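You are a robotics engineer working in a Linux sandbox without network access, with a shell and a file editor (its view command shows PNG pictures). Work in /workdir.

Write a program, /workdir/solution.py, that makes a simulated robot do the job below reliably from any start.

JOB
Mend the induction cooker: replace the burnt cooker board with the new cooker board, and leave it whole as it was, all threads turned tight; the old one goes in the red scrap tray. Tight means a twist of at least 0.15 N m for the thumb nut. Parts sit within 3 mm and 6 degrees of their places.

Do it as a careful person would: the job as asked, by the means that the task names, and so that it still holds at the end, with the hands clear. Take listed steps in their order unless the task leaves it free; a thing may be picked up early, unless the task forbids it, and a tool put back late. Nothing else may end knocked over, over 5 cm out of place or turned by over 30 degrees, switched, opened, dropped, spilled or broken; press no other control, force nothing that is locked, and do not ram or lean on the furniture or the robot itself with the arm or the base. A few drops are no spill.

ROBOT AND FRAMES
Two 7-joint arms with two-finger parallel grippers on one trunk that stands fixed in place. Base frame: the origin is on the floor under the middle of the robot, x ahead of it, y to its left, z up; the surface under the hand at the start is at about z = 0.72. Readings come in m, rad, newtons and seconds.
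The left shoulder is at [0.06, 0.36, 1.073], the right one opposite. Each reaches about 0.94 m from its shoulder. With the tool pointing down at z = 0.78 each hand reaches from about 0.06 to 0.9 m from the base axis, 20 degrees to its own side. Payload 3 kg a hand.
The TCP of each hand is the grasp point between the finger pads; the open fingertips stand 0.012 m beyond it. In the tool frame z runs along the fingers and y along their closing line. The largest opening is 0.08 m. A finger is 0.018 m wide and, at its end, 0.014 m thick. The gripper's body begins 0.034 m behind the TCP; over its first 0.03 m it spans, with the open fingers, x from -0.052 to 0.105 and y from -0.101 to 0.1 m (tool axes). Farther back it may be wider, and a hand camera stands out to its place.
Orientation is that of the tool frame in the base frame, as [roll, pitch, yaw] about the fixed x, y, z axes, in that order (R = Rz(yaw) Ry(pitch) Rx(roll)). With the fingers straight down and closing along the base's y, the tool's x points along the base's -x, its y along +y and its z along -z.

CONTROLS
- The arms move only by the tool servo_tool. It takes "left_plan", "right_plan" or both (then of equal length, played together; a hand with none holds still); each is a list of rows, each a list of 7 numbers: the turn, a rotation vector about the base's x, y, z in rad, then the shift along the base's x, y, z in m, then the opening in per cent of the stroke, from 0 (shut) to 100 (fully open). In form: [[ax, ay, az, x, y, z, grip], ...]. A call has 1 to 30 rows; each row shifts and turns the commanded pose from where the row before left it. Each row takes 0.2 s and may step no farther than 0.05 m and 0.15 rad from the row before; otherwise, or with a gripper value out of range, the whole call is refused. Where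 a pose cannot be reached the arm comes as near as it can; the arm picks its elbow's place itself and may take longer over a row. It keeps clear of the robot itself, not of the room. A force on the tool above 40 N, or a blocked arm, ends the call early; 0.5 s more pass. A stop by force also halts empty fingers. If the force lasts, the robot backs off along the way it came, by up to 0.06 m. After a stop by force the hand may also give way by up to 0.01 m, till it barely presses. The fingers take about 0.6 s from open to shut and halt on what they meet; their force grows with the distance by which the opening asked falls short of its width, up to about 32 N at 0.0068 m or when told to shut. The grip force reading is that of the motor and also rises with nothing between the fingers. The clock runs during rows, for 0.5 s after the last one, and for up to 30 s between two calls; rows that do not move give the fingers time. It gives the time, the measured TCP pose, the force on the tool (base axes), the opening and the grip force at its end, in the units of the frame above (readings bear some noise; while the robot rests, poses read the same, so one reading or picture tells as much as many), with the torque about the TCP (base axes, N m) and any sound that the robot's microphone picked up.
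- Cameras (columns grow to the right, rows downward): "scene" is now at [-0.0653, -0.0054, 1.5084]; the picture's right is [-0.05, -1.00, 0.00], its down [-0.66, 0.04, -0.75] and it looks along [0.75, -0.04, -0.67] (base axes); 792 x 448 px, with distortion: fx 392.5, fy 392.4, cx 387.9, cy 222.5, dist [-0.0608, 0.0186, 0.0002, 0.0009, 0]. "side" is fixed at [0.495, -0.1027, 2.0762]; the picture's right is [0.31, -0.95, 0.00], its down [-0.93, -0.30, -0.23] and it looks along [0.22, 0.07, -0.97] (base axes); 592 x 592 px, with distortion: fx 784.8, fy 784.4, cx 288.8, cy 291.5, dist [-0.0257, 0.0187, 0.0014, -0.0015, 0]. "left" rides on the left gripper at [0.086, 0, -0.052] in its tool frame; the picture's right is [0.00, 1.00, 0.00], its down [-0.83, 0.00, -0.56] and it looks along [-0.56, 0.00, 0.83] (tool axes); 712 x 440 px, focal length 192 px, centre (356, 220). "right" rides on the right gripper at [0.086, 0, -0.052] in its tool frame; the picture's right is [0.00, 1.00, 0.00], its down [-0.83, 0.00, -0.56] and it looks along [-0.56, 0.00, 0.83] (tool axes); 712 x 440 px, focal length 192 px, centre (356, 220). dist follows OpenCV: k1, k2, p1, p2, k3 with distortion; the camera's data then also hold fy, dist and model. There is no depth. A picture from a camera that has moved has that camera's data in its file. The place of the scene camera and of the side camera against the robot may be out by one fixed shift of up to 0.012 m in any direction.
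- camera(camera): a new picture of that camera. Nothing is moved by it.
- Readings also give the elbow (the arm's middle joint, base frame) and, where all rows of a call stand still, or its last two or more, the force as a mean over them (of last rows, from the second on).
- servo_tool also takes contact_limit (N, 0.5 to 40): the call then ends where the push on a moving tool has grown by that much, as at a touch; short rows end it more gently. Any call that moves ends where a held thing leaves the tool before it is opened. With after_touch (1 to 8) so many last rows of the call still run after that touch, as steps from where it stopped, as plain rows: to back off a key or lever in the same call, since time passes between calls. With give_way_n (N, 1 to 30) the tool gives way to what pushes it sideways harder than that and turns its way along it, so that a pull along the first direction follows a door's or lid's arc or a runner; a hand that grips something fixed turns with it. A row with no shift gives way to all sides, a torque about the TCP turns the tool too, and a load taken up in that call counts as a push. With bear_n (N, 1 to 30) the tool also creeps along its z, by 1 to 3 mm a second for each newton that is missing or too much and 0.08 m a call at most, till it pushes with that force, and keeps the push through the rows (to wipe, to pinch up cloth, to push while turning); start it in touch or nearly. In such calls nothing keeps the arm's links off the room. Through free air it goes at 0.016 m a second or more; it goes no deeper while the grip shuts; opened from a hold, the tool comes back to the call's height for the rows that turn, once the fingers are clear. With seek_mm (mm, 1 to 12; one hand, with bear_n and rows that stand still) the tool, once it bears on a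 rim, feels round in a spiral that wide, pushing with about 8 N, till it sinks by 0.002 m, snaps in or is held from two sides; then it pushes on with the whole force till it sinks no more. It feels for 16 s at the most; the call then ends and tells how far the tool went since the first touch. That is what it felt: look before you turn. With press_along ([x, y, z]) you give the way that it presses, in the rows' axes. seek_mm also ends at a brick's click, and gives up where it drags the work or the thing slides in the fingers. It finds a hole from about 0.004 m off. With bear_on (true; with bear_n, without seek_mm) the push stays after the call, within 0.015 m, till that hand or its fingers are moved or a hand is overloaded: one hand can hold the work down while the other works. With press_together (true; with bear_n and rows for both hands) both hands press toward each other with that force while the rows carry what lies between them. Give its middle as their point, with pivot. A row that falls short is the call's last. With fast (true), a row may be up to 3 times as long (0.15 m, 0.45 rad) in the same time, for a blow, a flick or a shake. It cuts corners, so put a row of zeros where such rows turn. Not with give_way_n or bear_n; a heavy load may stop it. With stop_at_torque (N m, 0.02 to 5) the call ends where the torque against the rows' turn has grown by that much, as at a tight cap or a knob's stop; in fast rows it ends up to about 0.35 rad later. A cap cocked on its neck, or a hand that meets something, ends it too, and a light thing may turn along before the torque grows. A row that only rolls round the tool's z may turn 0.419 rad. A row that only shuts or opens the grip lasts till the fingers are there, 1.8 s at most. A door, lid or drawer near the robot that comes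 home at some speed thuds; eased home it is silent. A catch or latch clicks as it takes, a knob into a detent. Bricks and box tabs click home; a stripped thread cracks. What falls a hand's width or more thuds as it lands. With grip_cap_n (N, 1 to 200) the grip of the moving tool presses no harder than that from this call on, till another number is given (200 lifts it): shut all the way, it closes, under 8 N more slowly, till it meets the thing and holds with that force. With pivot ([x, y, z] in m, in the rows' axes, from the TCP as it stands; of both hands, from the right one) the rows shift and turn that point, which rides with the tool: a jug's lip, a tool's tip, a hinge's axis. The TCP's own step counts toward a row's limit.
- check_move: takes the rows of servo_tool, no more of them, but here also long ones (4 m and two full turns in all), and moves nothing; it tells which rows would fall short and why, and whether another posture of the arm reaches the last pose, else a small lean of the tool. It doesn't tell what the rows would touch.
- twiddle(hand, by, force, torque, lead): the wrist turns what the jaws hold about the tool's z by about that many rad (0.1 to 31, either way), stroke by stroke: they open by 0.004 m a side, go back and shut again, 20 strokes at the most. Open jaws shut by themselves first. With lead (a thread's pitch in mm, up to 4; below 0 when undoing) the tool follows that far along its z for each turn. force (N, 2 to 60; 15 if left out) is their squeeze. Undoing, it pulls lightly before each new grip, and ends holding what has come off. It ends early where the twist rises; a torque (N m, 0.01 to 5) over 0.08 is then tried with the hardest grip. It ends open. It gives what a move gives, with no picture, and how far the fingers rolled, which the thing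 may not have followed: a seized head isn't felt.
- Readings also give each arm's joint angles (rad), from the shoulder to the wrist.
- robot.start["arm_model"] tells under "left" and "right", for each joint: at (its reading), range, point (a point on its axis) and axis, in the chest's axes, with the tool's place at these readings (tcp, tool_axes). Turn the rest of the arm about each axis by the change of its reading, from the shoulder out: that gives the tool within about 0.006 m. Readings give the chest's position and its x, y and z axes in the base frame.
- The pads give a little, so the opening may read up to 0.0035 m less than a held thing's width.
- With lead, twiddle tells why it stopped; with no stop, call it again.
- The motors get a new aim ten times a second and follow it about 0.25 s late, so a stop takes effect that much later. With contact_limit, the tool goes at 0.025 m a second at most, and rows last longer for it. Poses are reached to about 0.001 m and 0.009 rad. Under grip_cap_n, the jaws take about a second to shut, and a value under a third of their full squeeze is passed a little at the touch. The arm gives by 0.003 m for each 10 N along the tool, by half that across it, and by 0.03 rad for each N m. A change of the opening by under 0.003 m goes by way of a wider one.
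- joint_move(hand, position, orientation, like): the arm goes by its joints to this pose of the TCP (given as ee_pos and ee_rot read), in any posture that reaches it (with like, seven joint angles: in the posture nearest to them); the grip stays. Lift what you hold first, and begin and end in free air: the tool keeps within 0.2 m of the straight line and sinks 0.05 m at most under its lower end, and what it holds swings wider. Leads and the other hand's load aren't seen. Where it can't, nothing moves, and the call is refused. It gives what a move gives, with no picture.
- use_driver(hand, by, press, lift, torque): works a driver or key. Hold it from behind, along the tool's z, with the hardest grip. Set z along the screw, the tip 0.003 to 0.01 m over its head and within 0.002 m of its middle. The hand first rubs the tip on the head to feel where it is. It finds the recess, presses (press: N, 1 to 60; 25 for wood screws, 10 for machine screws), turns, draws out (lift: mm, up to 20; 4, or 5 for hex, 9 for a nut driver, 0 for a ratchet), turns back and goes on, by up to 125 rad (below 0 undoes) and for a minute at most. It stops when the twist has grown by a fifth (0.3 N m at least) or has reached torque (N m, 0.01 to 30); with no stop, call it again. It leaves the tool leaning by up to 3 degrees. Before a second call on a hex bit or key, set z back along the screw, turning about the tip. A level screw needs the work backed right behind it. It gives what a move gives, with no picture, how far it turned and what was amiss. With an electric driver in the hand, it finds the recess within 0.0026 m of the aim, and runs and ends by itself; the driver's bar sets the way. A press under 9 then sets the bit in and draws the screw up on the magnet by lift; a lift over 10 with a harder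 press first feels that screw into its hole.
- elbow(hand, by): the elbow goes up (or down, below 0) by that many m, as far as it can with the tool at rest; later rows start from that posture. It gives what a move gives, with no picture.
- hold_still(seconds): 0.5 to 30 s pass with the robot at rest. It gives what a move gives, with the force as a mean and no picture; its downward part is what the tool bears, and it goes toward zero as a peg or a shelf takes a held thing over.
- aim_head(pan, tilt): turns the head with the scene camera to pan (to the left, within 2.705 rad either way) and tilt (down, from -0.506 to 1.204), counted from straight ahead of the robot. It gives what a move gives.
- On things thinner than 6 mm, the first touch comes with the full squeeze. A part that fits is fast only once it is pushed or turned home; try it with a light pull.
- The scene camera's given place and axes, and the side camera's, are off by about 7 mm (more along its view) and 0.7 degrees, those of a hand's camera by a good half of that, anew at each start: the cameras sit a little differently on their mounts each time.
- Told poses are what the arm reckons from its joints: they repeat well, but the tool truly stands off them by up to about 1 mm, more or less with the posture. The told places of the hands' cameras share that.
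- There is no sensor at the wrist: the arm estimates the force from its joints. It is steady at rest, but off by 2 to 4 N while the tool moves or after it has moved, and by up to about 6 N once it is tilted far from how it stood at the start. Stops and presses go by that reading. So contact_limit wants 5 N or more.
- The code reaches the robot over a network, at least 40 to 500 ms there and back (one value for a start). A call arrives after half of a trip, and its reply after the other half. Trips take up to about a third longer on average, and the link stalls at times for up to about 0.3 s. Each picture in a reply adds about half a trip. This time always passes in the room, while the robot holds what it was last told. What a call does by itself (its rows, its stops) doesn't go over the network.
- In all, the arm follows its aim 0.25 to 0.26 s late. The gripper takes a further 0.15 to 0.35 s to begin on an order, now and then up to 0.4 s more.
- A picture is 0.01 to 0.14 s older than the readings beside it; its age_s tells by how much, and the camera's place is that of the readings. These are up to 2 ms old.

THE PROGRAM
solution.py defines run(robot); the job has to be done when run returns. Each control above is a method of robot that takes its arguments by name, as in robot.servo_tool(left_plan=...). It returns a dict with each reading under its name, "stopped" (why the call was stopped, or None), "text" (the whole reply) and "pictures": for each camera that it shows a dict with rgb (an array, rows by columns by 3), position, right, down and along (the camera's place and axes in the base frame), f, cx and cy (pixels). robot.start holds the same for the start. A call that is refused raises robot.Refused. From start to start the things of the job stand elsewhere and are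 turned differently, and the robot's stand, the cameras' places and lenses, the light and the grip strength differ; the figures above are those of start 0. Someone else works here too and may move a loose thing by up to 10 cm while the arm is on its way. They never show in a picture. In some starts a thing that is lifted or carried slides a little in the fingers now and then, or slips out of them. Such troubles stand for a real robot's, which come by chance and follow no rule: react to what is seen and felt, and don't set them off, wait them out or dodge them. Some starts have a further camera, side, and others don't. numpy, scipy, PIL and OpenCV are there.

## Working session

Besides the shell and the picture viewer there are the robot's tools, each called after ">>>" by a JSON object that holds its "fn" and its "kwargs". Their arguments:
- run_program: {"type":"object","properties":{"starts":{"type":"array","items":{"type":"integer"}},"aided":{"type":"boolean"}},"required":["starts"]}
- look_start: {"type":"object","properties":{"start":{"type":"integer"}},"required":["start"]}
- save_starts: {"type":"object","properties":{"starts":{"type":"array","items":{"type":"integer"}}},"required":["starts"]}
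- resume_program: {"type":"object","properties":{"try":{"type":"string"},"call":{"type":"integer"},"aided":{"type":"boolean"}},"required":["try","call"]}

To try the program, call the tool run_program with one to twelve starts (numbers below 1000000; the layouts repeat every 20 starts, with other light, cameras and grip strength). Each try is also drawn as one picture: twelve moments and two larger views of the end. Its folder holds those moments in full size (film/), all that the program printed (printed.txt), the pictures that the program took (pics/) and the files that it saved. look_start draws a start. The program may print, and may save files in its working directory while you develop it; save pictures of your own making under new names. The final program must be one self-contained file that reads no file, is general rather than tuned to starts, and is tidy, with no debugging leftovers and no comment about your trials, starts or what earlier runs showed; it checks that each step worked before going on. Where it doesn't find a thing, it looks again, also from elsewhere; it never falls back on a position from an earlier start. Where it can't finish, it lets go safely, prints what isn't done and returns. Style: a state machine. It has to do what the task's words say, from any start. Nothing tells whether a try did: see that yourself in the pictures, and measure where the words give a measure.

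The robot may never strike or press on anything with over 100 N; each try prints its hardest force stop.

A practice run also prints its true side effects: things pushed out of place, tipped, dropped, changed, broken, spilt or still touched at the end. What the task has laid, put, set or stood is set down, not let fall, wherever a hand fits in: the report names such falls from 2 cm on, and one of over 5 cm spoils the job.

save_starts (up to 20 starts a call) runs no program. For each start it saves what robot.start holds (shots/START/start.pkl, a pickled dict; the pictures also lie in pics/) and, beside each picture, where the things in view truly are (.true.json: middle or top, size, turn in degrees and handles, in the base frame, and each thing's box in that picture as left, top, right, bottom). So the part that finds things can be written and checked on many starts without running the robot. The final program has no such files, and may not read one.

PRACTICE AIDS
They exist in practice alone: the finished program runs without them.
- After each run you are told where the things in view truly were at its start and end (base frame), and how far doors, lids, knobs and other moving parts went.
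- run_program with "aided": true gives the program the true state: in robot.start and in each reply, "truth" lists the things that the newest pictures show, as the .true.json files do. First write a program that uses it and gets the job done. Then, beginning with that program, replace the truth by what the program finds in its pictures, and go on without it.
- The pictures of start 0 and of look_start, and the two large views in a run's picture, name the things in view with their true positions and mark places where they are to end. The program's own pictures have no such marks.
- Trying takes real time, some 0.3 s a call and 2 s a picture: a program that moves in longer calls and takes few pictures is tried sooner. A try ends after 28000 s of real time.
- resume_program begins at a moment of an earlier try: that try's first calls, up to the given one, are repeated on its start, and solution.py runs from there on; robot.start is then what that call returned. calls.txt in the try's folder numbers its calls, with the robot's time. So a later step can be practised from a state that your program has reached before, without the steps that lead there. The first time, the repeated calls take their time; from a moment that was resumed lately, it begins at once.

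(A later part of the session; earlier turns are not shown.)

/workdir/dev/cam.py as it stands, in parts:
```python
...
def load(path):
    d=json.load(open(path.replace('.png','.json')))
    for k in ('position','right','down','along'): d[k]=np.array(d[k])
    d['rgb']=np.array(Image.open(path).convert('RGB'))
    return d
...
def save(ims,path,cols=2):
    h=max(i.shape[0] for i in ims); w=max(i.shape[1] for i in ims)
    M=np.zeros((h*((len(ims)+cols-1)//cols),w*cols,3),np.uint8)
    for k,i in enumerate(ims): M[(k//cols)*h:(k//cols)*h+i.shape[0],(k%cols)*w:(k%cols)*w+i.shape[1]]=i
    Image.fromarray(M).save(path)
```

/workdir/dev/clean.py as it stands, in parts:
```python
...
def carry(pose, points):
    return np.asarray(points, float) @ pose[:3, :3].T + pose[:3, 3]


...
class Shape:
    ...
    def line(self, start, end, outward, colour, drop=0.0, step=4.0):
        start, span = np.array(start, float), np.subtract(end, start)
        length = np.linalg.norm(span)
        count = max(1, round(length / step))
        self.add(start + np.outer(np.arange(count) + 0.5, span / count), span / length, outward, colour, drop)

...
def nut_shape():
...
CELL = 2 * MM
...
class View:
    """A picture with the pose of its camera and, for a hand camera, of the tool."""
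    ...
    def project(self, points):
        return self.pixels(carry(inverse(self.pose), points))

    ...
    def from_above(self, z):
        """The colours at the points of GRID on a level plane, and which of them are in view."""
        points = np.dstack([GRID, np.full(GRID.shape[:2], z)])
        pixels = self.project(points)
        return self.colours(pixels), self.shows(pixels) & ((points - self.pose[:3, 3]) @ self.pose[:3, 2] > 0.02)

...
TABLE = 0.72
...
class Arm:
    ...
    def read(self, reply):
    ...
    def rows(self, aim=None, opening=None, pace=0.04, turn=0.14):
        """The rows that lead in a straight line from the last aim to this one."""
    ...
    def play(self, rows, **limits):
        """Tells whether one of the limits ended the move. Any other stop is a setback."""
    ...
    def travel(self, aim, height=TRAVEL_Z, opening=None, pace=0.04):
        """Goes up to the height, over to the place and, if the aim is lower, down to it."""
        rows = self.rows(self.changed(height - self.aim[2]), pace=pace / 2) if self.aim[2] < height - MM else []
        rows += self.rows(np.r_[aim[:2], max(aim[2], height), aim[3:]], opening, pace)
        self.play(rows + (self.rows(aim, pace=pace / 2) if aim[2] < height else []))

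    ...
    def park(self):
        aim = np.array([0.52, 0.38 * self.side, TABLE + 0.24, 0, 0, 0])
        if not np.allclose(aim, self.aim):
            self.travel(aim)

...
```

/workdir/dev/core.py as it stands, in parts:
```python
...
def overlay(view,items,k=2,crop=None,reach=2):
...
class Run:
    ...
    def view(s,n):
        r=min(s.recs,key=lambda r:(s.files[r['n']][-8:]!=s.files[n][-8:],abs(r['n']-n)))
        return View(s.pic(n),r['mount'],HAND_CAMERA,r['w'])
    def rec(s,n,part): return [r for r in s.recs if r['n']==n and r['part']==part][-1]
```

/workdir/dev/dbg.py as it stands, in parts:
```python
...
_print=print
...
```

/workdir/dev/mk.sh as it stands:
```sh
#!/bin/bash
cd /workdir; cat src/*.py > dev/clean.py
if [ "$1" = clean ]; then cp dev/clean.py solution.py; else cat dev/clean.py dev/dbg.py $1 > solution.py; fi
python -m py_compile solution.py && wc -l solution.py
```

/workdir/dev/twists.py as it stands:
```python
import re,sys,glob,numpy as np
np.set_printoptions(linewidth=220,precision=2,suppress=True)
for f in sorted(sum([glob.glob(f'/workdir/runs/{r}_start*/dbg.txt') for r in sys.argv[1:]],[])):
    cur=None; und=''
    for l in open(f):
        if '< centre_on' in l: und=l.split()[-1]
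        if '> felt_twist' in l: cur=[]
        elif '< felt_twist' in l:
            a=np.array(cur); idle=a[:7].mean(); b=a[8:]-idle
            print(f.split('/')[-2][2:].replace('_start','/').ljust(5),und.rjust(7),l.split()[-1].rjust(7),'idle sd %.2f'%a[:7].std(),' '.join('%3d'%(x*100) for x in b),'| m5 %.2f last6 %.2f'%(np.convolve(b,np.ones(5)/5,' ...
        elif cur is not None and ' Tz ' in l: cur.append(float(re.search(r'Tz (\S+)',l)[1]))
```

```bash
cd /workdir && python dev/twists.py 015 | cut -c1-130; for s in 26 30 39 20; do echo "--- $s"; grep "=====\|see .*nut\|< felt\|torque grew" runs/015_start$s/dbg.txt | awk '/SCREW_ON/{f=1} f' | sed -E 's/.*===== ([A-Z_]+ [a-z]+).*/\n\1:/; s/.*true\([0-9-]+ [0-9-]+ ([0-9]+) y([0-9-]+) t.*/\1\/\2/; s/.*< felt_twist (.*)/[T \1]/; s/.*torque grew.*/!/' | tr '\n' ' ' | sed 's/ \(SCREW_ON\|TIGHTEN\|PUT_BACK\|FIND\)/\n\1/g'; echo; done
```

```text
5/20   0.0002  0.5243 idle sd 0.06   5  10   6   1   5  34  47  55  54  27  13  15  21  17  26  16 | m5 0.44 last6 0.18
5/20   0.0003 -0.0162 idle sd 0.03  -2   0  -2  -2  -3  -7  -4 -10  -9  -9  -8 -19 -12  -9  -3  -3 | m5 -0.02 last6 -0.09
5/20   0.0001  0.3610 idle sd 0.07  -4  10  13  16  14  17  35  31  41  24  32  23  22  26  28  24 | m5 0.33 last6 0.26
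5/20   0.0001  0.3848 idle sd 0.04  -4   4  17  27  30  42  43  25  29  41  24  35  31  17   5  -3 | m5 0.36 last6 0.18
5/21  -0.0000  0.2429 idle sd 0.04   1   0  12   5  27  23  22  12   9  11  -1   0  15   9  12   8 | m5 0.19 last6 0.07
5/21   0.0002  0.3148 idle sd 0.06   6  -4   3  -2  15  16  21   8  16  16  24  33  36  25  28  29 | m5 0.30 last6 0.29
5/21   0.0000  0.0810 idle sd 0.04   0  -9   4   0   1  -6   0   2   4   8   0   4   4   0  10  14 | m5 0.07 last6 0.05
5/21  -0.0001  0.3195 idle sd 0.05   8   8   3  16  15   1   9  31  37  27  20  15  21  16   4   8 | m5 0.26 last6 0.14
5/23   0.0003  0.4248 idle sd 0.03  25  35  42  46  39  24  35  20  12  14   3  12  11   0   5  -7 | m5 0.38 last6 0.04
5/23   0.0002  0.3390 idle sd 0.06  17  26  10  12  12  13 -11 -17  15   1  17  12  39  33  28  20 | m5 0.27 last6 0.25
5/23   0.0001  0.0167 idle sd 0.05   0   0 -12   9 -15  -3   3 -12  -6   0   2   2  -3  -6 -10  -3 | m5 -0.01 last6 -0.03
5/23  -0.0002  0.3567 idle sd 0.11  12  15   6   3   3   7  22  30  39  13  32  32  43  23  -1  20 | m5 0.32 last6 0.25
5/26   0.0001  0.2305 idle sd 0.09   5  21  18  14  29  12  26  14  17  14   7  -5   5   4  -4  14 | m5 0.21 last6 0.04
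5/26   0.0001  0.3833 idle sd 0.07  19  35  21  40  31  44  28  15  21  21  26  27  10  10   7  -3 | m5 0.34 last6 0.13
5/26   0.0001  0.4452 idle sd 0.03  20  24  30  28  18  22  10  15  27  35  30  42  47  42  40  35 | m5 0.42 last6 0.40
5/26  -0.0001  0.0476 idle sd 0.06   0   0  -4  -1  -1   3   5   0   8  -2  -1   0   2   2  -2   0 | m5 0.03 last6 0.00
5/26  -0.0003  0.3348 idle sd 0.03  -4  -8  12  11  14  36  32  32  16   5  14  14  21  15   5  -4 | m5 0.26 last6 0.11
5/27   0.0003  0.3010 idle sd 0.09   7  -8  12   4  -5  -7   9  -5  28  25  33  31  24  26  22  14 | m5 0.29 last6 0.25
5/27   0.0001  0.3143 idle sd 0.08   9   5  16   6  33  35  25  24  37  30   7   9  10   5  22  11 | m5 0.31 last6 0.11
5/27   0.0002  0.0076 idle sd 0.05  -6  -2   1  -4  -4   0  -8  -8   0   0   1 -11  -9 -10   4  -3 | m5 -0.02 last6 -0.05
5/27  -0.0001  0.3914 idle sd 0.04  -5  14  34  33  12  31  31  50  29  38  36  25  20  33  26  17 | m5 0.37 last6 0.26
5/28   0.0002  0.2938 idle sd 0.03 -12   7  10   6  16  19  21  26  39  20  27  22  22   8   1  16 | m5 0.28 last6 0.17
5/28   0.0002  0.4214 idle sd 0.10  14  27  22  11   4   4  -3   4  26  29  50  47  25  34  35  17 | m5 0.38 last6 0.35
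5/28   0.0000  0.1067 idle sd 0.06   0   4   0  10   6  14   9   3  -2  11   5  -2   3   8  13  11 | m5 0.08 last6 0.06
5/28  -0.0002  0.2857 idle sd 0.07   6  -2   0  11   1   3  14  23  27  33  24  10  10   4  10  10 | m5 0.25 last6 0.12
5/30   0.0001  0.2705 idle sd 0.04  12   9  13 -14 -14 -13  -6  -1  19  25  26  28  24  18   9   2 | m5 0.25 last6 0.19
5/30   0.0002  0.4586 idle sd 0.06 -13 -12   3  19  20  23  29  34  36  45  40  50  27  16  19  24 | m5 0.42 last6 0.30
5/30   0.0002  0.0590 idle sd 0.09  -8   0   5   4  -6   0   9   8 -10  -2  13  -3  -5   4   3  -2 | m5 0.04 last6 0.02
5/30  -0.0000  0.4024 idle sd 0.06  46  35  38  19  30  29  20  14  14 -13   3  -9   6  31  22  43 | m5 0.34 last6 0.16
5/31   0.0005  0.0895 idle sd 0.11  13   8   5   2  -6  -5 -14 -15  -7  -8  -6   2  -2 -13 -12   2 | m5 0.04 last6 -0.05
5/31   0.0001  0.3943 idle sd 0.04  25  43  36  38  32  23   9  16  16   2  12  16  11  24  37  35 | m5 0.35 last6 0.23
5/31   0.0001  0.4057 idle sd 0.06  14  16   5  -3  -4   4  19  30  35  45  39  36  36  33  21  26 | m5 0.39 last6 0.32
5/31  -0.0000  0.3652 idle sd 0.06  -2   6  21  21  40  36  31  29  30  21  29  19  13   5  13  15 | m5 0.34 last6 0.17
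5/36   0.0001  0.1695 idle sd 0.11   0  -4  -2  -9  -5   0  -2   1  19  17  14   5   9  13   2   0 | m5 0.13 last6 0.07
5/36   0.0001  0.3024 idle sd 0.06  19   8  10   9   0  -2  -5   0   5  29  32  28  13  13  22  19 | m5 0.24 last6 0.22
5/36   0.0002  0.4114 idle sd 0.03   6  11  18  22  18  33  29  44  40  39  21  31  20  11   4   9 | m5 0.37 last6 0.16
5/36   0.0000  0.3271 idle sd 0.07  11  12  11  15  23  28  30  26  22  41  24  31  16  11  24  17 | m5 0.30 last6 0.21
5/37   0.0001  0.3876 idle sd 0.06  17  26  22  44  46  25  29  24  22  28  15  25  10  18  13   5 | m5 0.34 last6 0.15
5/37   0.0002  0.2895 idle sd 0.06  11  11   0  -1   4   0   6   0  29  28  29  25  21  22  26  18 | m5 0.27 last6 0.24
5/37   0.0001  0.0452 idle sd 0.09 -12 -12 -19  -3   1  -2 -15   1   4 -10 -17  -1   7   2   2 -10 | m5 0.00 last6 -0.02
5/37  -0.0001  0.2962 idle sd 0.04 -13 -10 -15 -11 -14  -1  24   7  23  34  31   9  32   9  18  13 | m5 0.26 last6 0.19
5/39   0.0001  0.4805 idle sd 0.08  20  13  14 -11   0  10  -2  33  50  59  33  46  42  12  40  18 | m5 0.47 last6 0.33
5/39   0.0002  0.4710 idle sd 0.04  10  13  16  17  15  21  18  30  17  26  28  47  39  42  53  45 | m5 0.46 last6 0.43
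5/39  -0.0001 -0.0057 idle sd 0.04  -5  -6  -1  -4  -2  -6  -4  -2  -2   0  -3  -1   0   0   0   0 | m5 -0.01 last6 -0.01
5/39  -0.0003  0.4595 idle sd 0.05  36  34  33  29  36  39  40  53  44  34  37  31  23  11  14   4 | m5 0.43 last6 0.20
--- 26

SCREW_ON left: 720/69 720/69 735/69 784/127 775/127 775/127 
TIGHTEN left: 770/-102 770/-102 769/159 767/-168 765/-136 ! 764/95 [T 0.2305] ! 764/93 [T 0.3833] 
SCREW_ON front: 720/-62 720/-62 736/-62 786/123 775/123 
TIGHTEN front: 770/-101 770/-101 769/160 767/-166 765/-133 ! 764/92 [T 0.4452] 
SCREW_ON right: 720/-44 720/-44 735/-45 
FIND right: 720/-54 720/-54 720/-54 
SCREW_ON right: 720/-54 720/-54 735/-55 785/-23 776/-23 
TIGHTEN right: 770/108 770/108 769/10 767/42 765/76 [T 0.0476] ! 764/-51 [T 0.3348] 
PUT_BACK cooker: 1170.1 #649 ===== None | LOO LOO MOU SCR MOU TIG TIG TIG drawn -1 
--- 30

SCREW_ON left: 720/60 720/60 735/60 784/118 775/118 775/118 775/118 
TIGHTEN left: 770/-114 770/-114 769/148 767/179 765/-147 ! 764/80 [T 0.2705] 
SCREW_ON front: 720/-54 720/-54 736/-54 785/130 776/130 
TIGHTEN front: 770/-99 770/-99 769/161 767/-165 765/-133 ! 764/108 [T 0.4586] 
SCREW_ON right: 720/-171 720/-171 735/-170 785/1 775/2 
TIGHTEN right: 770/139 770/139 769/40 767/75 765/109 [T 0.0590] ! 764/-34 [T 0.4024] 
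PUT_BACK cooker: 1091.4 #599 ===== None | LOO LOO MOU SCR MOU TIG TIG TIG drawn -0 
--- 39

SCREW_ON left: 720/72 720/72 735/72 
FIND left: 720/62 720/62 
SCREW_ON left: 720/62 720/62 735/61 785/120 776/120 775/120 776/120 
TIGHTEN left: 770/-113 770/-113 769/148 767/179 765/-147 ! 764/80 [T 0.4805] 
SCREW_ON front: 720/83 720/83 735/84 787/-93 776/-93 
TIGHTEN front: 770/43 770/43 769/-56 767/-24 765/9 ! 764/-99 [T 0.4710] 
SCREW_ON right: 720/-42 720/-42 735/-42 785/129 776/130 776/130 
TIGHTEN right: 770/-100 770/-100 769/163 767/-163 765/-132 [T -0.0057] ! 764/104 [T 0.4595] 
PUT_BACK cooker: 1217.1 #679 ===== None | LOO LOO MOU SCR MOU TIG TIG TIG drawn -1 
--- 20

SCREW_ON left: 720/56 720/56 735/55 784/114 775/114 776/114 775/114 
TIGHTEN left: 770/-116 770/-116 769/147 767/178 765/-147 ! 764/83 [T 0.5243] 
SCREW_ON front: 720/-52 720/-52 736/-53 785/131 775/131 775/131 
TIGHTEN front: 770/-99 770/-99 769/163 767/-166 765/-133 ! 765/-172 [T -0.0162] ! 764/109 [T 0.3610] 
SCREW_ON right: 720/-52 720/-52 735/-52 784/120 775/120 
TIGHTEN right: 770/-109 770/-109 769/152 767/-176 765/-139 ! 764/94 [T 0.3848] 
PUT_BACK cooker: 1245.7 #599 ===== None | LOO LOO MOU SCR MOU TIG TIG TIG drawn -1 
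```

```bash
cd /workdir && grep -B22 -A32 "is in the way" runs/015_start29/dbg.txt | cut -c1-170 | grep -v "let_go"; echo ......; awk '/#160 /{f=1} f{print} /#193 /{exit}' runs/015_start29/dbg.txt | cut -c1-170 | grep -v let_go
```

```text
 185.5 #92 > centre_on right right thumb nut
 185.5 #93   see cooker True (677.1 8.6 720.1 y-0.8 t0.0) 0.89/0.50 [93] true(678 7 720 y-1 t0)
 185.5 #93   see right thumb nut True (739.3 -71.2 770.0 y-0.8 t0.0) 0.80/0.50 [93] true(741 -72 770 y-103 t0)
 186.8 #94    . r 1 [740.1, -70.6, 785.9] F [0.9, -0.1, 0.2] Tz 0.2 w 0.0288
 186.8 #94 < centre_on 0.0059
 190.2 #95    . r 11 [740.3, -71.0, 786.8] F [-0.8, -1.7, -0.2] Tz 0.01 w 0.0209
 190.2 #95 > comes_free
 191.3 #96    . r 2 [740.5, -70.8, 790.3] F [-1.2, -0.6, -0.5] Tz -0.03 w 0.0209
 191.3 #96 < comes_free True
 193.6 #97    . r 8 [740.5, -71.1, 804.6] F [0.8, -0.7, -1.7] Tz -0.07 w 0.0209
 193.6 #98   see right thumb nut True (739.3 -70.8 788.5 y171.9 t0.0) 0.81/0.50 [98] true(741 -72 788 y120 t0)
 193.6 #98 > lay_down right
 193.6 #98 > free_spot right right thumb nut
 193.6 #98 < free_spot [ 0.644 -0.202]
 193.6 #98 > set_down right
 199.2 #99    . r 22 [646.1, -203.5, 805.1] F [-0.8, -0.2, -1.1] Tz 0.08 w 0.0209
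 199.2 #100   see right thumb nut True (645.1 -203.3 788.5 y0.3 t0.0) 0.78/0.50 [100] true(647 -204 789 y-52 t1)
 200.5 #101    . r 1 [645.9, -203.5, 804.9] F [-0.7, -0.2, -1.1] Tz 0.03 w 0.0209
 205.2 #102    . r 20 [645.7, -202.9, 747.4] F [-0.2, -1.4, -0.5] Tz 0.18 w 0.0209
 205.2 #102 > rest_height right
 208.1 #103    . r 23 [645.6, -203.0, 742.8] F [-0.8, -0.7, 1.0] Tz 0.14 w 0.0202 stopped in row 11 (right hand): the force on the tool changed by as much as was asked; t
 208.1 #103 < rest_height 0.0064
 208.1 #103 !!! While trying to unscrew the right thumb nut: something is in the way of the right thumb nut
 209.0 #104    . r 1 [645.7, -203.0, 742.8] F [-0.7, -0.6, 0.7] Tz 0.14 w 0.0202
 209.0 #104 > comes_free
 210.1 #105    . r 2 [645.6, -203.1, 745.0] F [0.2, -0.5, 0.2] Tz 0.07 w 0.0202
 210.1 #105 < comes_free True
 210.1 #105 > lay_down right
 210.1 #105 > free_spot right right thumb nut
 210.1 #105 < free_spot [ 0.644 -0.244]
 210.1 #105 > set_down right
 212.7 #106    . r 8 [644.1, -243.9, 801.6] F [-0.7, 1.2, -0.3] Tz 0.02 w 0.0202
 212.7 #107   see right thumb nut True (643.1 -243.8 778.5 y-0.1 t0.0) 0.89/0.50 [107] true(644 -244 779 y-54 t1)
 214.0 #108    . r 1 [644.1, -243.9, 801.5] F [-0.8, 0.8, -0.5] Tz 0.02 w 0.0202
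 218.3 #109    . r 18 [644.2, -244.2, 749.5] F [0.1, -0.9, 0.9] Tz 0.15 w 0.0202
 218.3 #109 > rest_height right
 221.3 #110    . r 16 [644.3, -244.3, 742.7] F [-0.9, -0.4, -0.7] Tz 0.11 w 0.0202 stopped in row 11 (right hand): the force on the tool changed by as much as was asked; 
 221.3 #110 < rest_height -0.0007
 222.6 #111    . r 1 [644.3, -244.3, 742.7] F [-0.8, -0.3, -0.9] Tz 0.11 w 0.0353
 224.3 #112    . r 5 [644.2, -244.7, 772.4] F [0.3, -0.9, -1.2] Tz -0.02 w 0.0353
 224.3 #112 > locate right right thumb nut
 226.8 #113    . r 6 [644.5, -244.0, 839.7] F [0.0, 0.9, -0.3] Tz 0.02 w 0.0799
 226.8 #114   see right thumb nut True (642.8 -243.8 720.1 y-0.0 t0.0) 0.90/0.50 [114] true(644 -245 720 y-54 t0)
 226.8 #114 ===== UNSCREW front thumb nut | LOO LOO LOO MOU MOU LOO MOU MOU drawn 67
 229.0 #115    . r 6 [519.5, -379.1, 959.4] F [-1.1, 0.8, -1.1] Tz 0.09 w 0.0799
 229.0 #116 > free_spot right front thumb nut
 229.0 #116 < free_spot [ 0.612 -0.202]
 229.0 #116 > locate right cooker
 232.6 #117    . r 11 [676.9, 9.1, 839.7] F [0.4, 0.3, -2.2] Tz 0.06 w 0.0799
......
 321.7 #160    . r 2 [595.5, 8.6, 790.0] F [-0.2, 0.9, -0.9] Tz -0.02 w 0.0205
 321.7 #160 < comes_free True
 324.0 #161    . r 8 [595.2, 8.3, 804.9] F [0.2, -1.1, 0.4] Tz -0.11 w 0.0205
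 324.0 #162   see front thumb nut True (594.0 8.6 787.9 y-176.4 t0.0) 0.85/0.50 [162] true(596 8 788 y129 t0)
 324.0 #162 > lay_down right
 324.0 #162 > free_spot right front thumb nut
 324.0 #162 < free_spot [ 0.612 -0.202]
 324.0 #162 > set_down right
 326.6 #163    . r 23 [599.3, -44.6, 805.1] F [-0.4, -1.2, 0.2] Tz 0.07 w 0.0 stopped in row 8 (right hand): the held thing left the tool; the commanded pose is now the m
 326.6 #163 !!! While trying to unscrew the front thumb nut: stopped in row 8 (right hand): the held thing left the tool
 327.5 #164    . r 1 [599.2, -44.3, 805.1] F [0.4, -1.3, 0.3] Tz 0.05 w 0.0
 328.8 #165    . r 1 [599.2, -44.3, 805.1] F [0.4, -1.1, 0.3] Tz 0.03 w 0.0079
 330.4 #166    . r 4 [599.4, -44.3, 839.8] F [0.4, -1.8, -1.5] Tz -0.05 w 0.0079
 330.4 #166 ===== FIND front thumb nut | LOO LOO LOO MOU MOU LOO LOS MOU drawn 67
 330.4 #166 > locate right front thumb nut
 334.0 #167    . r 14 [599.8, -44.8, 840.2] F [-1.0, 0.0, 0.6] Tz 0.04 w 0.0799
 334.0 #168   see front thumb nut False None 0.00/0.77 [] true(639 -77 722 y138 t90)
 337.7 #169    . r 12 [599.7, -44.3, 839.9] F [-0.3, -0.4, 0.3] Tz 0.04 w 0.0799
 337.7 #170   see front thumb nut False (631.9 -92.8 741.4 y88.8 t89.4) 0.52/0.55 [168, 170] true(639 -77 722 y138 t90)
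 351.0 #171    . r 20 [599.9, -44.5, 839.8] F [0.0, -2.0, -0.7] Tz 0.05 w 0.0799
 351.0 #172   see front thumb nut True (631.7 -72.1 737.0 y-42.8 t88.5) 0.70/0.55 [168, 170, 172] true(639 -77 722 y138 t90)
 351.0 #172   see cooker True (676.5 7.9 720.1 y-0.6 t0.0) 0.93/0.50 [172] true(678 7 720 y0 t0)
 351.0 #172 ===== RETRIEVE front thumb nut | LOO LOO LOO MOU MOU LOO STR MOU drawn 67
 373.1 #173    . r 10 [520.6, -380.3, 960.2] F [-1.8, -0.6, -0.3] Tz 0.1 w 0.0799
 373.1 #174 > free_spot right front thumb nut
 373.1 #174 < free_spot [ 0.612 -0.202]
 373.1 #174 > locate right front thumb nut
 376.1 #175    . r 9 [632.0, -72.4, 840.3] F [-0.4, -1.3, 0.1] Tz 0.03 w 0.0799
 376.1 #176   see front thumb nut True (632.0 -71.6 737.0 y-42.6 t89.1) 0.58/0.50 [176] true(639 -77 722 y138 t90)
 376.1 #176   see cooker True (676.6 7.8 720.2 y-0.5 t0.0) 0.76/0.50 [176] true(678 7 720 y0 t0)
 376.1 #176 > grip_for right front thumb nut
 376.1 #176 < grip_for (638.9 -77.8 743.7 y0.0 t180.0) 0.0145 0.0285
 376.1 #176 > pick right front thumb nut
 378.5 #177    . r 6 [639.9, -77.6, 796.6] F [1.3, -1.1, 0.0] Tz 0.11 w 0.0292
 378.5 #178   see front thumb nut True (625.7 -63.0 737.0 y-40.5 t90.1) 0.58/0.50 [178] true(639 -77 722 y138 t90)
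 379.8 #179    . r 1 [634.5, -69.8, 791.1] F [0.0, -2.9, 0.2] Tz 0.16 w 0.0292
 383.3 #180    . r 17 [635.0, -70.0, 760.7] F [-1.6, -0.8, 1.8] Tz 0.09 w 0.0288 stopped in row 14 (right hand): the force on the tool changed by as much as was asked; th
 383.3 #180 !!! While trying to take the fallen front thumb nut out of the cooker: the hand met something on its way down
 384.6 #181    . r 1 [633.9, -70.0, 760.7] F [-1.7, -0.7, 1.4] Tz 0.07 w 0.0367
 387.1 #182    . r 8 [634.0, -69.9, 839.8] F [-0.1, -0.2, 0.3] Tz -0.05 w 0.0367
 387.1 #182 ===== RETRIEVE front thumb nut | LOO LOO LOO MOU MOU LOO STR MOU drawn 67
 389.8 #183    . r 9 [518.7, -379.4, 959.5] F [-0.3, -0.6, -0.2] Tz 0.05 w 0.0367
 389.8 #184 > free_spot right front thumb nut
 389.8 #184 < free_spot [ 0.612 -0.202]
 389.8 #184 > locate right front thumb nut
 392.9 #185    . r 9 [623.6, -61.7, 839.2] F [0.5, -0.7, 0.0] Tz 0.05 w 0.0799
 392.9 #186   see front thumb nut False (626.8 -74.4 737.0 y-40.4 t90.0) 0.46/0.50 [186] true(639 -77 722 y138 t90)
 392.9 #186   see front thumb nut False None 0.00/0.77 [] true(639 -77 722 y138 t90)
 396.8 #187    . r 12 [624.1, -62.2, 839.4] F [-0.3, -1.5, -0.5] Tz -0.03 w 0.0799
 396.8 #188   see front thumb nut True (625.2 -92.9 734.0 y86.1 t84.7) 0.62/0.55 [186, 188] true(639 -77 722 y138 t90)
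 396.8 #188   see cooker True (676.6 8.2 719.8 y-0.5 t0.0) 0.86/0.50 [188] true(678 7 720 y0 t0)
 396.8 #188 > grip_for right front thumb nut
 396.8 #188 < grip_for (625.8 -83.6 741.0 y0.0 t180.0) 0.0210 0.0350
 396.8 #188 > pick right front thumb nut
 406.5 #189    . r 8 [624.3, -82.7, 795.6] F [0.5, -1.3, -0.7] Tz 0.17 w 0.0356
 406.5 #190   see front thumb nut True (617.3 -81.8 733.6 y86.7 t84.8) 0.54/0.50 [190] true(639 -77 722 y138 t90)
 408.0 #191    . r 1 [618.3, -73.5, 791.1] F [0.1, -0.5, -0.1] Tz 0.05 w 0.0356
 411.6 #192    . r 18 [618.7, -73.3, 760.6] F [-0.1, -0.3, 1.2] Tz 0.06 w 0.0356 stopped in row 14 (right hand): the force on the tool changed by as much as was asked; th
 411.6 #192 !!! While trying to take the fallen front thumb nut out of the cooker: the hand met something on its way down
 412.9 #193    . r 1 [618.8, -73.4, 760.6] F [0.2, -0.3, -0.8] Tz 0.02 w 0.0436
```

```bash
cd /workdir && awk '/===== SEAT new board/{f=1} f{print} /===== SEAT coil/{exit}' runs/015_start39/dbg.txt | cut -c1-190 | grep -v let_go | head -90
```

```text
 534.5 #279 ===== SEAT new board | LOO LOO LOO SCR LOO LOO LOO LOO drawn 69
 537.1 #280    . l 8 [518.7, 379.8, 959.2] F [-0.2, -1.0, -0.5] Tz 0.06 w 0.0797
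 537.1 #280 > locate right cooker
 540.0 #281    . r 11 [673.4, 9.7, 839.1] F [-0.5, -1.4, 0.4] Tz 0.0 w 0.0797
 540.0 #282   see cooker True (674.6 9.3 719.9 y-0.1 t0.0) 0.94/0.50 [282] true(674 9 720 y0 t0)
 540.0 #282 > locate right new board
 542.0 #283    . r 6 [685.4, -198.8, 839.9] F [0.0, 0.3, -0.3] Tz 0.02 w 0.0797
 542.0 #284   see new board True (687.8 -194.1 727.4 y176.6 t8.3) 0.91/0.50 [284] true(685 -194 720 y176 t8)
 542.0 #284 > grip_for right new board
 544.3 #285    . r 7 [520.1, -379.4, 959.0] F [-0.2, -0.1, 0.0] Tz -0.11 w 0.0797
 544.3 #286 > free_spot right new board
 544.3 #286 < free_spot [ 0.644 -0.41 ]
 544.3 #286 > locate right new board
 546.6 #287    . r 7 [688.3, -193.7, 839.6] F [-0.8, -0.6, 1.8] Tz -0.01 w 0.0797
 546.6 #288   see new board True (687.6 -193.8 727.3 y176.6 t8.3) 0.88/0.50 [288] true(685 -194 720 y176 t8)
 546.6 #288 > grip_for right new board
 546.6 #288 < grip_for (684.8 -193.8 747.1 y-90.0 t171.7) 0.0400 0.0540
 546.6 #288 > pick right new board
 550.2 #289    . r 14 [681.1, -193.1, 772.7] F [-0.8, -0.9, 1.5] Tz -0.07 w 0.0537
 550.2 #290   see new board True (687.3 -193.9 727.9 y176.5 t8.1) 0.83/0.50 [290] true(685 -194 720 y176 t8)
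 551.3 #291    . r 1 [681.0, -192.9, 769.2] F [-0.3, -1.2, 0.1] Tz -0.02 w 0.0537
 553.5 #292    . r 8 [683.8, -194.0, 747.5] F [-2.0, -0.3, 1.0] Tz 0.2 w 0.0537
 555.2 #293    . r 1 [683.9, -194.1, 747.6] F [-1.9, -0.4, 1.2] Tz 0.19 w 0.0398
 557.5 #294    . r 8 [683.8, -193.3, 763.5] F [-1.2, 0.1, -2.8] Tz -0.13 w 0.0398
 557.5 #295   see new board True (687.2 -193.3 743.7 y176.5 t8.4) 0.66/0.50 [295] true(685 -193 736 y176 t8)
 557.5 #295 > lay_down right
 557.5 #295 > free_spot right new board
 557.5 #295 < free_spot [ 0.644 -0.41 ]
 557.5 #295 > set_down right
 564.0 #296    . r 27 [644.5, -409.2, 803.5] F [-1.4, -1.0, -1.4] Tz 0.11 w 0.0398
 564.0 #297   see new board True (646.1 -410.0 783.5 y15.6 t0.0) 0.70/0.50 [297] true(645 -410 782 y15 t1)
 565.2 #298    . r 1 [644.6, -409.2, 803.1] F [-0.9, 0.7, -0.2] Tz 0.1 w 0.0398
 569.8 #299    . r 20 [644.2, -409.7, 745.3] F [-0.6, -0.6, 1.4] Tz 0.11 w 0.0398
 569.8 #299 > rest_height right
 572.7 #300    . r 15 [644.6, -409.3, 740.6] F [0.2, -0.3, 0.2] Tz 0.02 w 0.0398 stopped in row 11 (right hand): the force on the tool changed by as much as was asked; the commanded pose now
 572.7 #300 < rest_height 0.0007
 573.9 #301    . r 1 [644.6, -409.3, 740.5] F [-0.2, 0.2, 0.5] Tz 0.03 w 0.0537
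 575.6 #302    . r 5 [644.4, -409.0, 770.5] F [-0.5, -1.1, 0.0] Tz -0.09 w 0.0537
 575.6 #302 > locate right new board
 578.8 #303    . r 13 [644.2, -409.2, 839.7] F [0.2, -0.9, 0.4] Tz 0.01 w 0.0797
 578.8 #304   see new board True (645.5 -409.8 719.9 y15.1 t0.1) 0.90/0.50 [304] true(645 -410 720 y15 t0)
 578.8 #304 ===== SEAT new board | LOO LOO LOO SCR LOO LOO LOO LOO drawn 69
 578.8 #304 > locate right cooker
 581.8 #305    . r 11 [674.2, 9.1, 839.3] F [-0.6, -0.5, -0.7] Tz -0.04 w 0.0797
 581.8 #306   see cooker True (674.7 9.9 720.0 y-0.1 t0.0) 0.94/0.50 [306] true(674 9 720 y0 t0)
 581.8 #306 > locate right new board
 585.6 #307    . r 11 [644.6, -408.3, 839.7] F [-1.5, -0.1, 1.3] Tz 0.07 w 0.0797
 585.6 #308   see new board True (645.6 -409.7 719.7 y15.1 t0.1) 0.90/0.50 [308] true(645 -410 720 y15 t0)
 585.6 #308 > grip_for right new board
 585.6 #308 < grip_for (645.7 -409.7 739.7 y40.2 t179.9) 0.0400 0.0540
 585.6 #308 > pick right new board
 590.0 #309    . r 18 [645.0, -404.1, 842.5] F [-1.5, -1.6, 0.5] Tz -0.02 w 0.0537 the right forearm leant on something, up to 37 N hardest press of base, trunk or arm so far: 37 N stopped i
 590.0 #309 !!! While trying to put the new board in its seat: stopped in row 14 (right hand): the arm was blocked (forearm on something outside)
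 590.0 #309 ===== SEAT new board | LOO LOO LOO SCR LOO LOO LOO LOO drawn 69
 590.0 #309 > locate right cooker
 592.8 #310    . r 11 [675.9, 8.9, 840.8] F [0.5, -1.8, 1.0] Tz -0.1 w 0.0797 hardest press of base, trunk or arm so far: 37 N
 592.8 #311   see cooker True (674.6 9.5 719.9 y-0.1 t0.0) 0.93/0.50 [311] true(674 9 720 y0 t0)
 592.8 #311 > locate right new board
 596.0 #312    . r 11 [645.7, -410.1, 839.8] F [-1.9, -0.4, 0.1] Tz -0.01 w 0.0797 hardest press of base, trunk or arm so far: 37 N
 596.0 #313   see new board True (645.7 -409.5 719.7 y15.1 t0.1) 0.90/0.50 [313] true(645 -410 720 y15 t0)
 596.0 #313 > grip_for right new board
 596.0 #313 < grip_for (645.7 -409.4 739.7 y62.0 t179.9) 0.0400 0.0540
 596.0 #313 > pick right new board
 600.2 #314    . r 18 [645.9, -409.4, 816.5] F [-0.9, -0.7, 0.2] Tz -0.08 w 0.0537 the right forearm leant on something, up to 16 N hardest press of base, trunk or arm so far: 37 N stopped i
 600.2 #314 !!! While trying to put the new board in its seat: stopped in row 17 (right hand): the arm was blocked (forearm on something outside)
 601.4 #315    . r 1 [645.9, -409.4, 816.6] F [-0.3, -1.2, 0.5] Tz -0.1 w 0.0617 the right forearm leant on something, up to 5 N hardest press of base, trunk or arm so far: 37 N
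 603.4 #316    . r 3 [646.1, -410.8, 840.3] F [0.4, 0.8, 0.5] Tz 0.02 w 0.0617 the right forearm leant on something, up to 9 N hardest press of base, trunk or arm so far: 37 N
 603.4 #316 ===== SEAT new board | LOO LOO LOO SCR LOO LOO LOO LOO drawn 69
 603.4 #316 > locate right cooker
 607.0 #317    . r 11 [674.6, 6.9, 839.5] F [-0.7, -0.1, 0.0] Tz -0.06 w 0.0797 hardest press of base, trunk or arm so far: 37 N
 607.0 #318   see cooker True (674.9 9.1 719.9 y-0.1 t0.0) 0.95/0.50 [318] true(674 9 720 y0 t0)
 607.0 #318 > locate right new board
 610.8 #319    . r 11 [646.1, -409.6, 839.9] F [-0.4, -1.8, 1.1] Tz -0.03 w 0.0797 hardest press of base, trunk or arm so far: 37 N
 610.8 #320   see new board True (645.6 -409.8 719.7 y15.1 t0.1) 0.90/0.50 [320] true(645 -410 720 y15 t0)
 610.8 #320 > grip_for right new board
 610.8 #320 < grip_for (645.6 -409.8 739.7 y120.5 t179.9) 0.0400 0.0540
 610.8 #320 > pick right new board
 616.0 #321    . r 18 [645.3, -411.4, 765.8] F [0.4, -0.3, 1.3] Tz 0.08 w 0.0537 hardest press of base, trunk or arm so far: 37 N
 616.0 #322   see new board True (645.2 -409.4 720.6 y15.2 t0.3) 0.81/0.50 [322] true(645 -410 720 y15 t0)
 617.2 #323    . r 1 [645.2, -409.1, 762.6] F [-0.2, -1.2, 0.9] Tz 0.17 w 0.0537 hardest press of base, trunk or arm so far: 37 N
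 619.4 #324    . r 8 [645.4, -408.9, 740.8] F [0.4, -1.2, 1.6] Tz 0.09 w 0.0537 hardest press of base, trunk or arm so far: 37 N
 621.3 #325    . r 1 [645.2, -409.1, 740.7] F [-2.6, 0.3, 6.5] Tz -0.03 w 0.0398 hardest press of base, trunk or arm so far: 37 N
 623.5 #326    . r 8 [645.1, -409.1, 755.4] F [-0.6, -0.4, -1.6] Tz -0.13 w 0.0398 hardest press of base, trunk or arm so far: 37 N
 623.5 #327   see new board True (645.9 -409.5 736.0 y15.4 t0.0) 0.61/0.50 [327] true(645 -410 735 y15 t0)
 623.5 #327 > insert right
 629.2 #328    . r 23 [744.4, 8.3, 803.0] F [-0.2, -1.8, -1.4] Tz 0.05 w 0.0398 hardest press of base, trunk or arm so far: 37 N
 629.2 #328 > line_up right
 629.2 #329   see new board True (745.2 7.8 783.1 y0.1 t0.0) 0.75/0.50 [329] true(745 8 782 y0 t0)
 629.2 #329   see cooker True (674.7 8.6 720.1 y-0.1 t0.1) 0.73/0.50 [329] true(674 9 720 y0 t0)
 630.4 #330    . r 1 [743.2, 8.8, 803.2] F [0.5, -2.7, -0.6] Tz 0.01 w 0.0398 hardest press of base, trunk or arm so far: 37 N
```

```bash
cd /workdir && cat > /tmp/b.py <<'E'
exec(open('/workdir/dev/core.py').read())
R=Run('015_start29'); name='front thumb nut'; rows=[]
good=R.rec(172,name)['pose']
for ns in ((168,170,172),(176,178,186),(188,190,)+(200,)):
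    row=[]
    for n in ns:
        if n not in R.files: n=min(R.files,key=lambda k:abs(k-n))
        v=R.view(n); c=v.project(carry(good,[(0,0,.008)]))[0]
        row.append(overlay(v,[(nut_shape(),good)],k=5,crop=(int(c[0])-45,int(c[1])-35,int(c[0])+45,int(c[1])+35)))
    rows.append(np.hstack(row))
Image.fromarray(np.vstack(rows)).save('/tmp/b.png')
E
python /tmp/b.py
```

```text
(no output)
```

View /tmp/b.png

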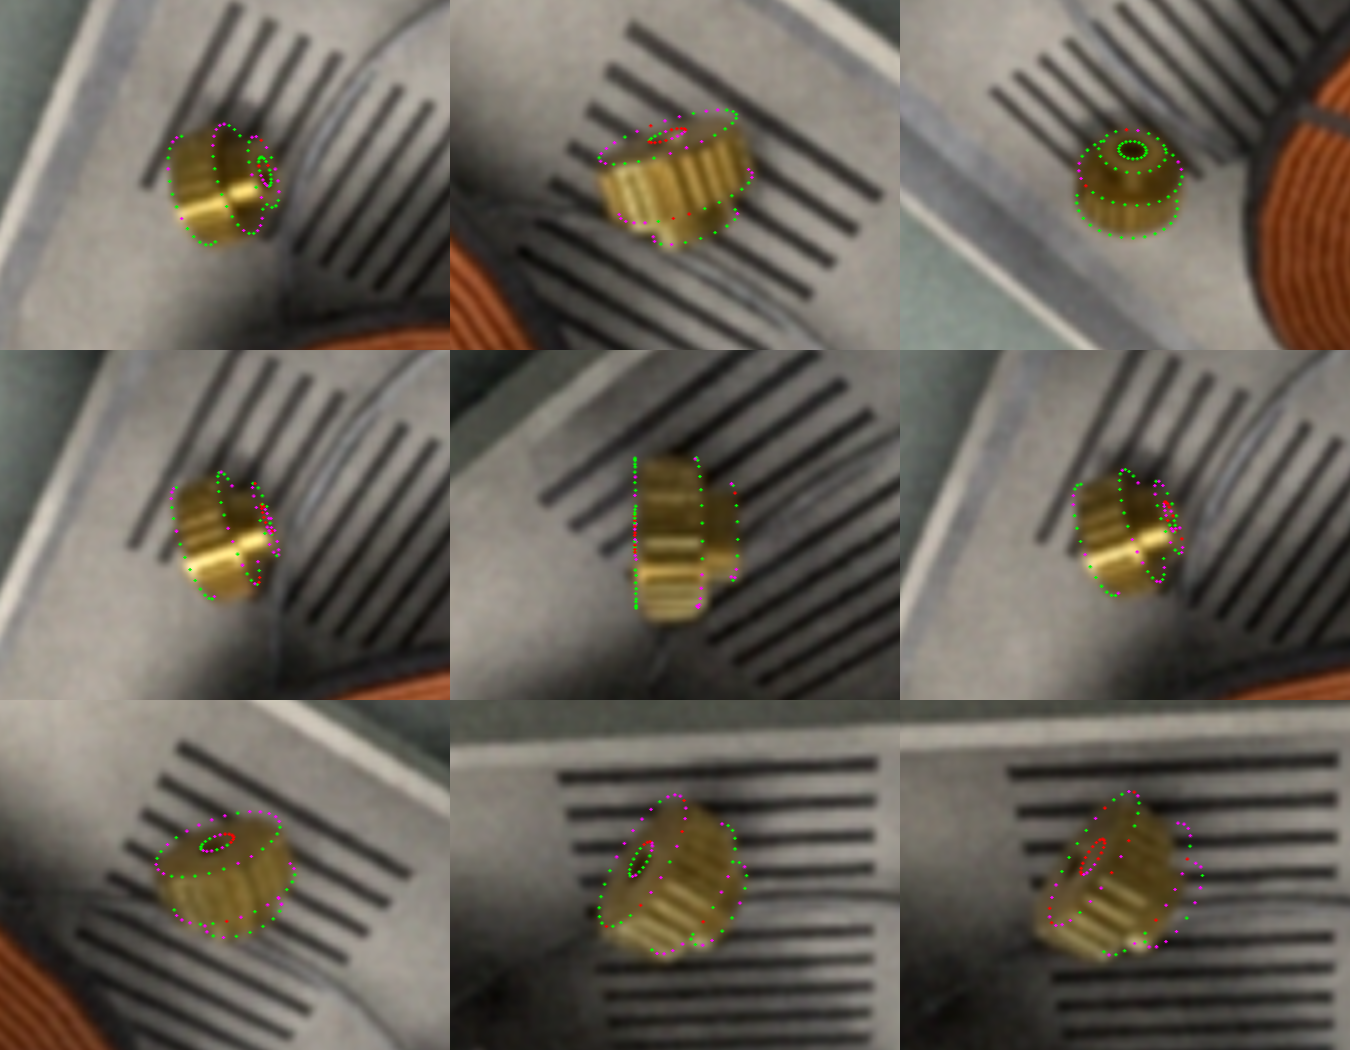

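```bash
cd /workdir && cat > /tmp/x.py <<'E'

def run(robot):
    last={}
    class R:
        start=robot.start
        def __getattr__(s,k):
            def f(**kw):
                r=getattr(robot,k)(**kw); last.update(r); return r
            return f
    r=R(); a=Arm(r,'right'); l=Arm(r,'left')
    def show(t): _print(t,np.round(a.measured[:4],2),'elbow',last['right_elbow'],'q',np.round(last['right_joint angles'],2),flush=True)
    a.park(); show('park')
    for y in (-0.2,-0.3):
        for yaw in (0,0.8,1.6,2.2,2.2,0,-0.8,-1.6,-1.6,0):
            a.travel(np.r_[0.645,y,0.84,yaw,0,0]); show('yaw')
    a.travel(np.r_[0.645,-0.3,0.84,2.2,0,0]); show('out')
    a.read(r.elbow(hand='right',by=0.2)); show('up'); _print(last['text'][:300])
    a.play(a.rows()*5); show('rest')
    a.travel(np.r_[0.645,-0.3,0.78,2.2,0,0]); show('down')
    a.travel(np.r_[0.645,-0.3,0.84,0,0,0]); show('back')
    a.park(); show('park')
    a.travel(np.r_[0.74,0.0,0.84,2.6,0,0]); show('mid')
    a.travel(np.r_[0.74,0.0,0.84,-0.9,0,0]); show('mid')
    a.park(); show('park')
E
dev/mk.sh /tmp/x.py; python - <<'E'
exec(open('/workdir/dev/core.py').read())
import json
rows=[]
for s in range(20):
    p=json.load(open(f'/workdir/shots/{s}/pics/000_scene.json')); p['rgb']=np.array(Image.open(f'/workdir/shots/{s}/pics/000_scene.png').convert('RGB'))
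    c,sh=View(p).from_above(TABLE); im=np.uint8(np.clip(c*1.3,0,255))[::-1,::-1].copy()
    for y in (-0.65,-0.55,0.6): cv2.line(im,(int((0.75-y)/CELL),0),(int((0.75-y)/CELL),20),(255,0,0),2)
    rows.append(cv2.resize(im,None,fx=.5,fy=.5,interpolation=cv2.INTER_AREA))
Image.fromarray(np.vstack([np.hstack(rows[i:i+4]) for i in range(0,20,4)])).save('/tmp/b.png')
E
```

```text
1624 solution.py
```

>>> {"fn": "run_program", "kwargs": {"starts": [19], "aided": true}}

```text
start 19: the program ran to its end; ended at 73 s after 30 calls; force stops 0; side effects: none; picture: runs/016_start19/film.png
truly, at the start (base frame, m): new cooker board middle [0.685, -0.194, 0.741], turned 86.0 degrees; heating coil middle [0.757, 0.01, 0.769], turned -90.0 degrees; thumb nut middle [0.808, -0.069, 0.772], turned -90.0 degrees; thumb nut middle [0.808, 0.089, 0.772], turned -90.0 degrees; thumb nut middle [0.663, 0.01, 0.772], turned -90.0 degrees; burnt cooker board middle [0.815, 0.01, 0.744], turned -90.0 degrees; scrap top [0.797, 0.314, 0.724], turned -100.0 degrees; spare board pad middle [0.769, -0.229, 0.725], turned -92.0 degrees; opened induction cooker middle [0.745, 0.01, 0.745], turned -90.0 degrees; red scrap tray middle [0.797, 0.314, 0.731], turned -100.0 degrees
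truly, at the end (base frame, m): new cooker board middle [0.685, -0.194, 0.741], turned 86.0 degrees; heating coil middle [0.757, 0.01, 0.769], turned -90.0 degrees; thumb nut middle [0.808, -0.069, 0.772], turned -90.0 degrees; thumb nut middle [0.808, 0.089, 0.772], turned -90.0 degrees; thumb nut middle [0.663, 0.01, 0.772], turned -90.0 degrees; burnt cooker board middle [0.815, 0.01, 0.744], turned -90.0 degrees; scrap top [0.797, 0.314, 0.724], turned -100.0 degrees; spare board pad middle [0.769, -0.229, 0.725], turned -92.0 degrees; red scrap tray middle [0.797, 0.314, 0.731], turned -100.0 degrees; opened induction cooker middle [0.745, 0.01, 0.745], turned -90.0 degrees
81, -0.264, 1.306] q [ 0.52  0.53 -0.26  2.    0.22  0.65  1.72]
yaw [ 0.65 -0.2   0.84 -0.  ] elbow [0.279, -0.305, 1.3088] q [ 0.24  0.51  0.03  2.   -0.03  0.63  0.29]
yaw [ 0.64 -0.3   0.84 -0.  ] elbow [0.275, -0.339, 1.318] q [ 0.09  0.47  0.01  2.08 -0.01  0.6   0.11]
yaw [ 0.65 -0.3   0.84  0.8 ] elbow [0.2769, -0.359, 1.3168] q [-0.06  0.47  0.16  2.08 -0.13  0.6  -0.61]
yaw [ 0.65 -0.3   0.84  1.6 ] elbow [0.278, -0.3801, 1.3149] q [-0.2   0.49  0.3   2.07 -0.25  0.61 -1.33]
yaw [ 0.65 -0.3   0.84  2.2 ] elbow [0.2788, -0.3959, 1.312] q [-0.31  0.51  0.41  2.07 -0.35  0.62 -1.87]
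yaw [ 0.65 -0.3   0.84  2.2 ] elbow [0.2788, -0.3959, 1.312] q [-0.31  0.51  0.41  2.07 -0.34  0.62 -1.86]
yaw [ 0.65 -0.3   0.84 -0.  ] elbow [0.2759, -0.34, 1.317] q [ 0.09  0.47  0.01  2.07 -0.    0.6   0.11]
yaw [ 0.65 -0.3   0.84 -0.8 ] elbow [0.2731, -0.32, 1.3171] q [ 0.24  0.47 -0.13  2.07  0.11  0.61  0.83]
yaw [ 0.65 -0.3   0.84 -1.6 ] elbow [0.2699, -0.2988, 1.315] q [ 0.39  0.49 -0.28  2.07  0.23  0.61  1.55]
yaw [ 0.65 -0.3   0.84 -1.6 ] elbow [0.2699, -0.2988, 1.315] q [ 0.39  0.49 -0.28  2.07  0.22  0.61  1.55]
yaw [ 0.65 -0.3   0.84  0.  ] elbow [0.2751, -0.3391, 1.3179] q [ 0.09  0.47  0.01  2.08 -0.01  0.6   0.11]
out [ 0.65 -0.3   0.84  2.2 ] elbow [0.28, -0.3971, 1.312] q [-0.32  0.51  0.42  2.07 -0.34  0.62 -1.87]
up [ 0.65 -0.3   0.84  2.2 ] elbow [0.277, -0.3602, 1.3168] q [-0.06  0.47  0.16  2.08 -0.13  0.6  -2.01]
t: 49.0
left_ee_pos: [0.5632, 0.2653, 1.0322]
left_ee_rot: [-3.141, 0.0, 3.141]
left_force: [-0.1, 2.3, 0.8]
left_ft_torque: [-0.22, 0.02, -0.11]
left_gripper_width: 0.0801
left_finger_force: 0.1
left_joint angles: [0.07, -0.063, 0.115, 2.248, 0.009, 0.955, 0.18]
left_elbow: [0.1211, 0.3461, 1.394]

rest [ 0.65 -0.3   0.84  2.2 ] elbow [0.277, -0.3602, 1.3168] q [-0.06  0.47  0.16  2.08 -0.13  0.6  -2.  ]
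down [ 0.65 -0.3   0.78  2.2 ] elbow [0.3079, -0.3599, 1.2858] q [-0.04  0.61  0.14  2.05 -0.17  0.49 -1.98]
back [ 0.65 -0.3   0.84 -0.01] elbow [0.2709, -0.306, 1.316] q [ 0.34  0.48 -0.23  2.07  0.19  0.61 -0.02]
park [ 0.52 -0.38  0.96 -0.  ] elbow [0.1121, -0.3731, 1.3949] q [ 0.3  -0.1  -0.35  2.5  -0.05  0.73 -0.01]
mid [0.74 0.   0.84 2.61] elbow [0.342, -0.2279, 1.1719] q [ 0.4   1.01  0.14  1.1  -0.14  1.04 -2.06]
mid [ 0.74  0.    0.84 -0.9 ] elbow [0.3109, -0.172, 1.1639] q [ 0.76  1.05 -0.44  1.1   0.44  1.08  1.21]
park [ 0.52 -0.38  0.96  0.  ] elbow [0.1122, -0.3861, 1.394] q [ 0.64 -0.12 -0.68  2.5  -0.11  0.74  0.03]
```

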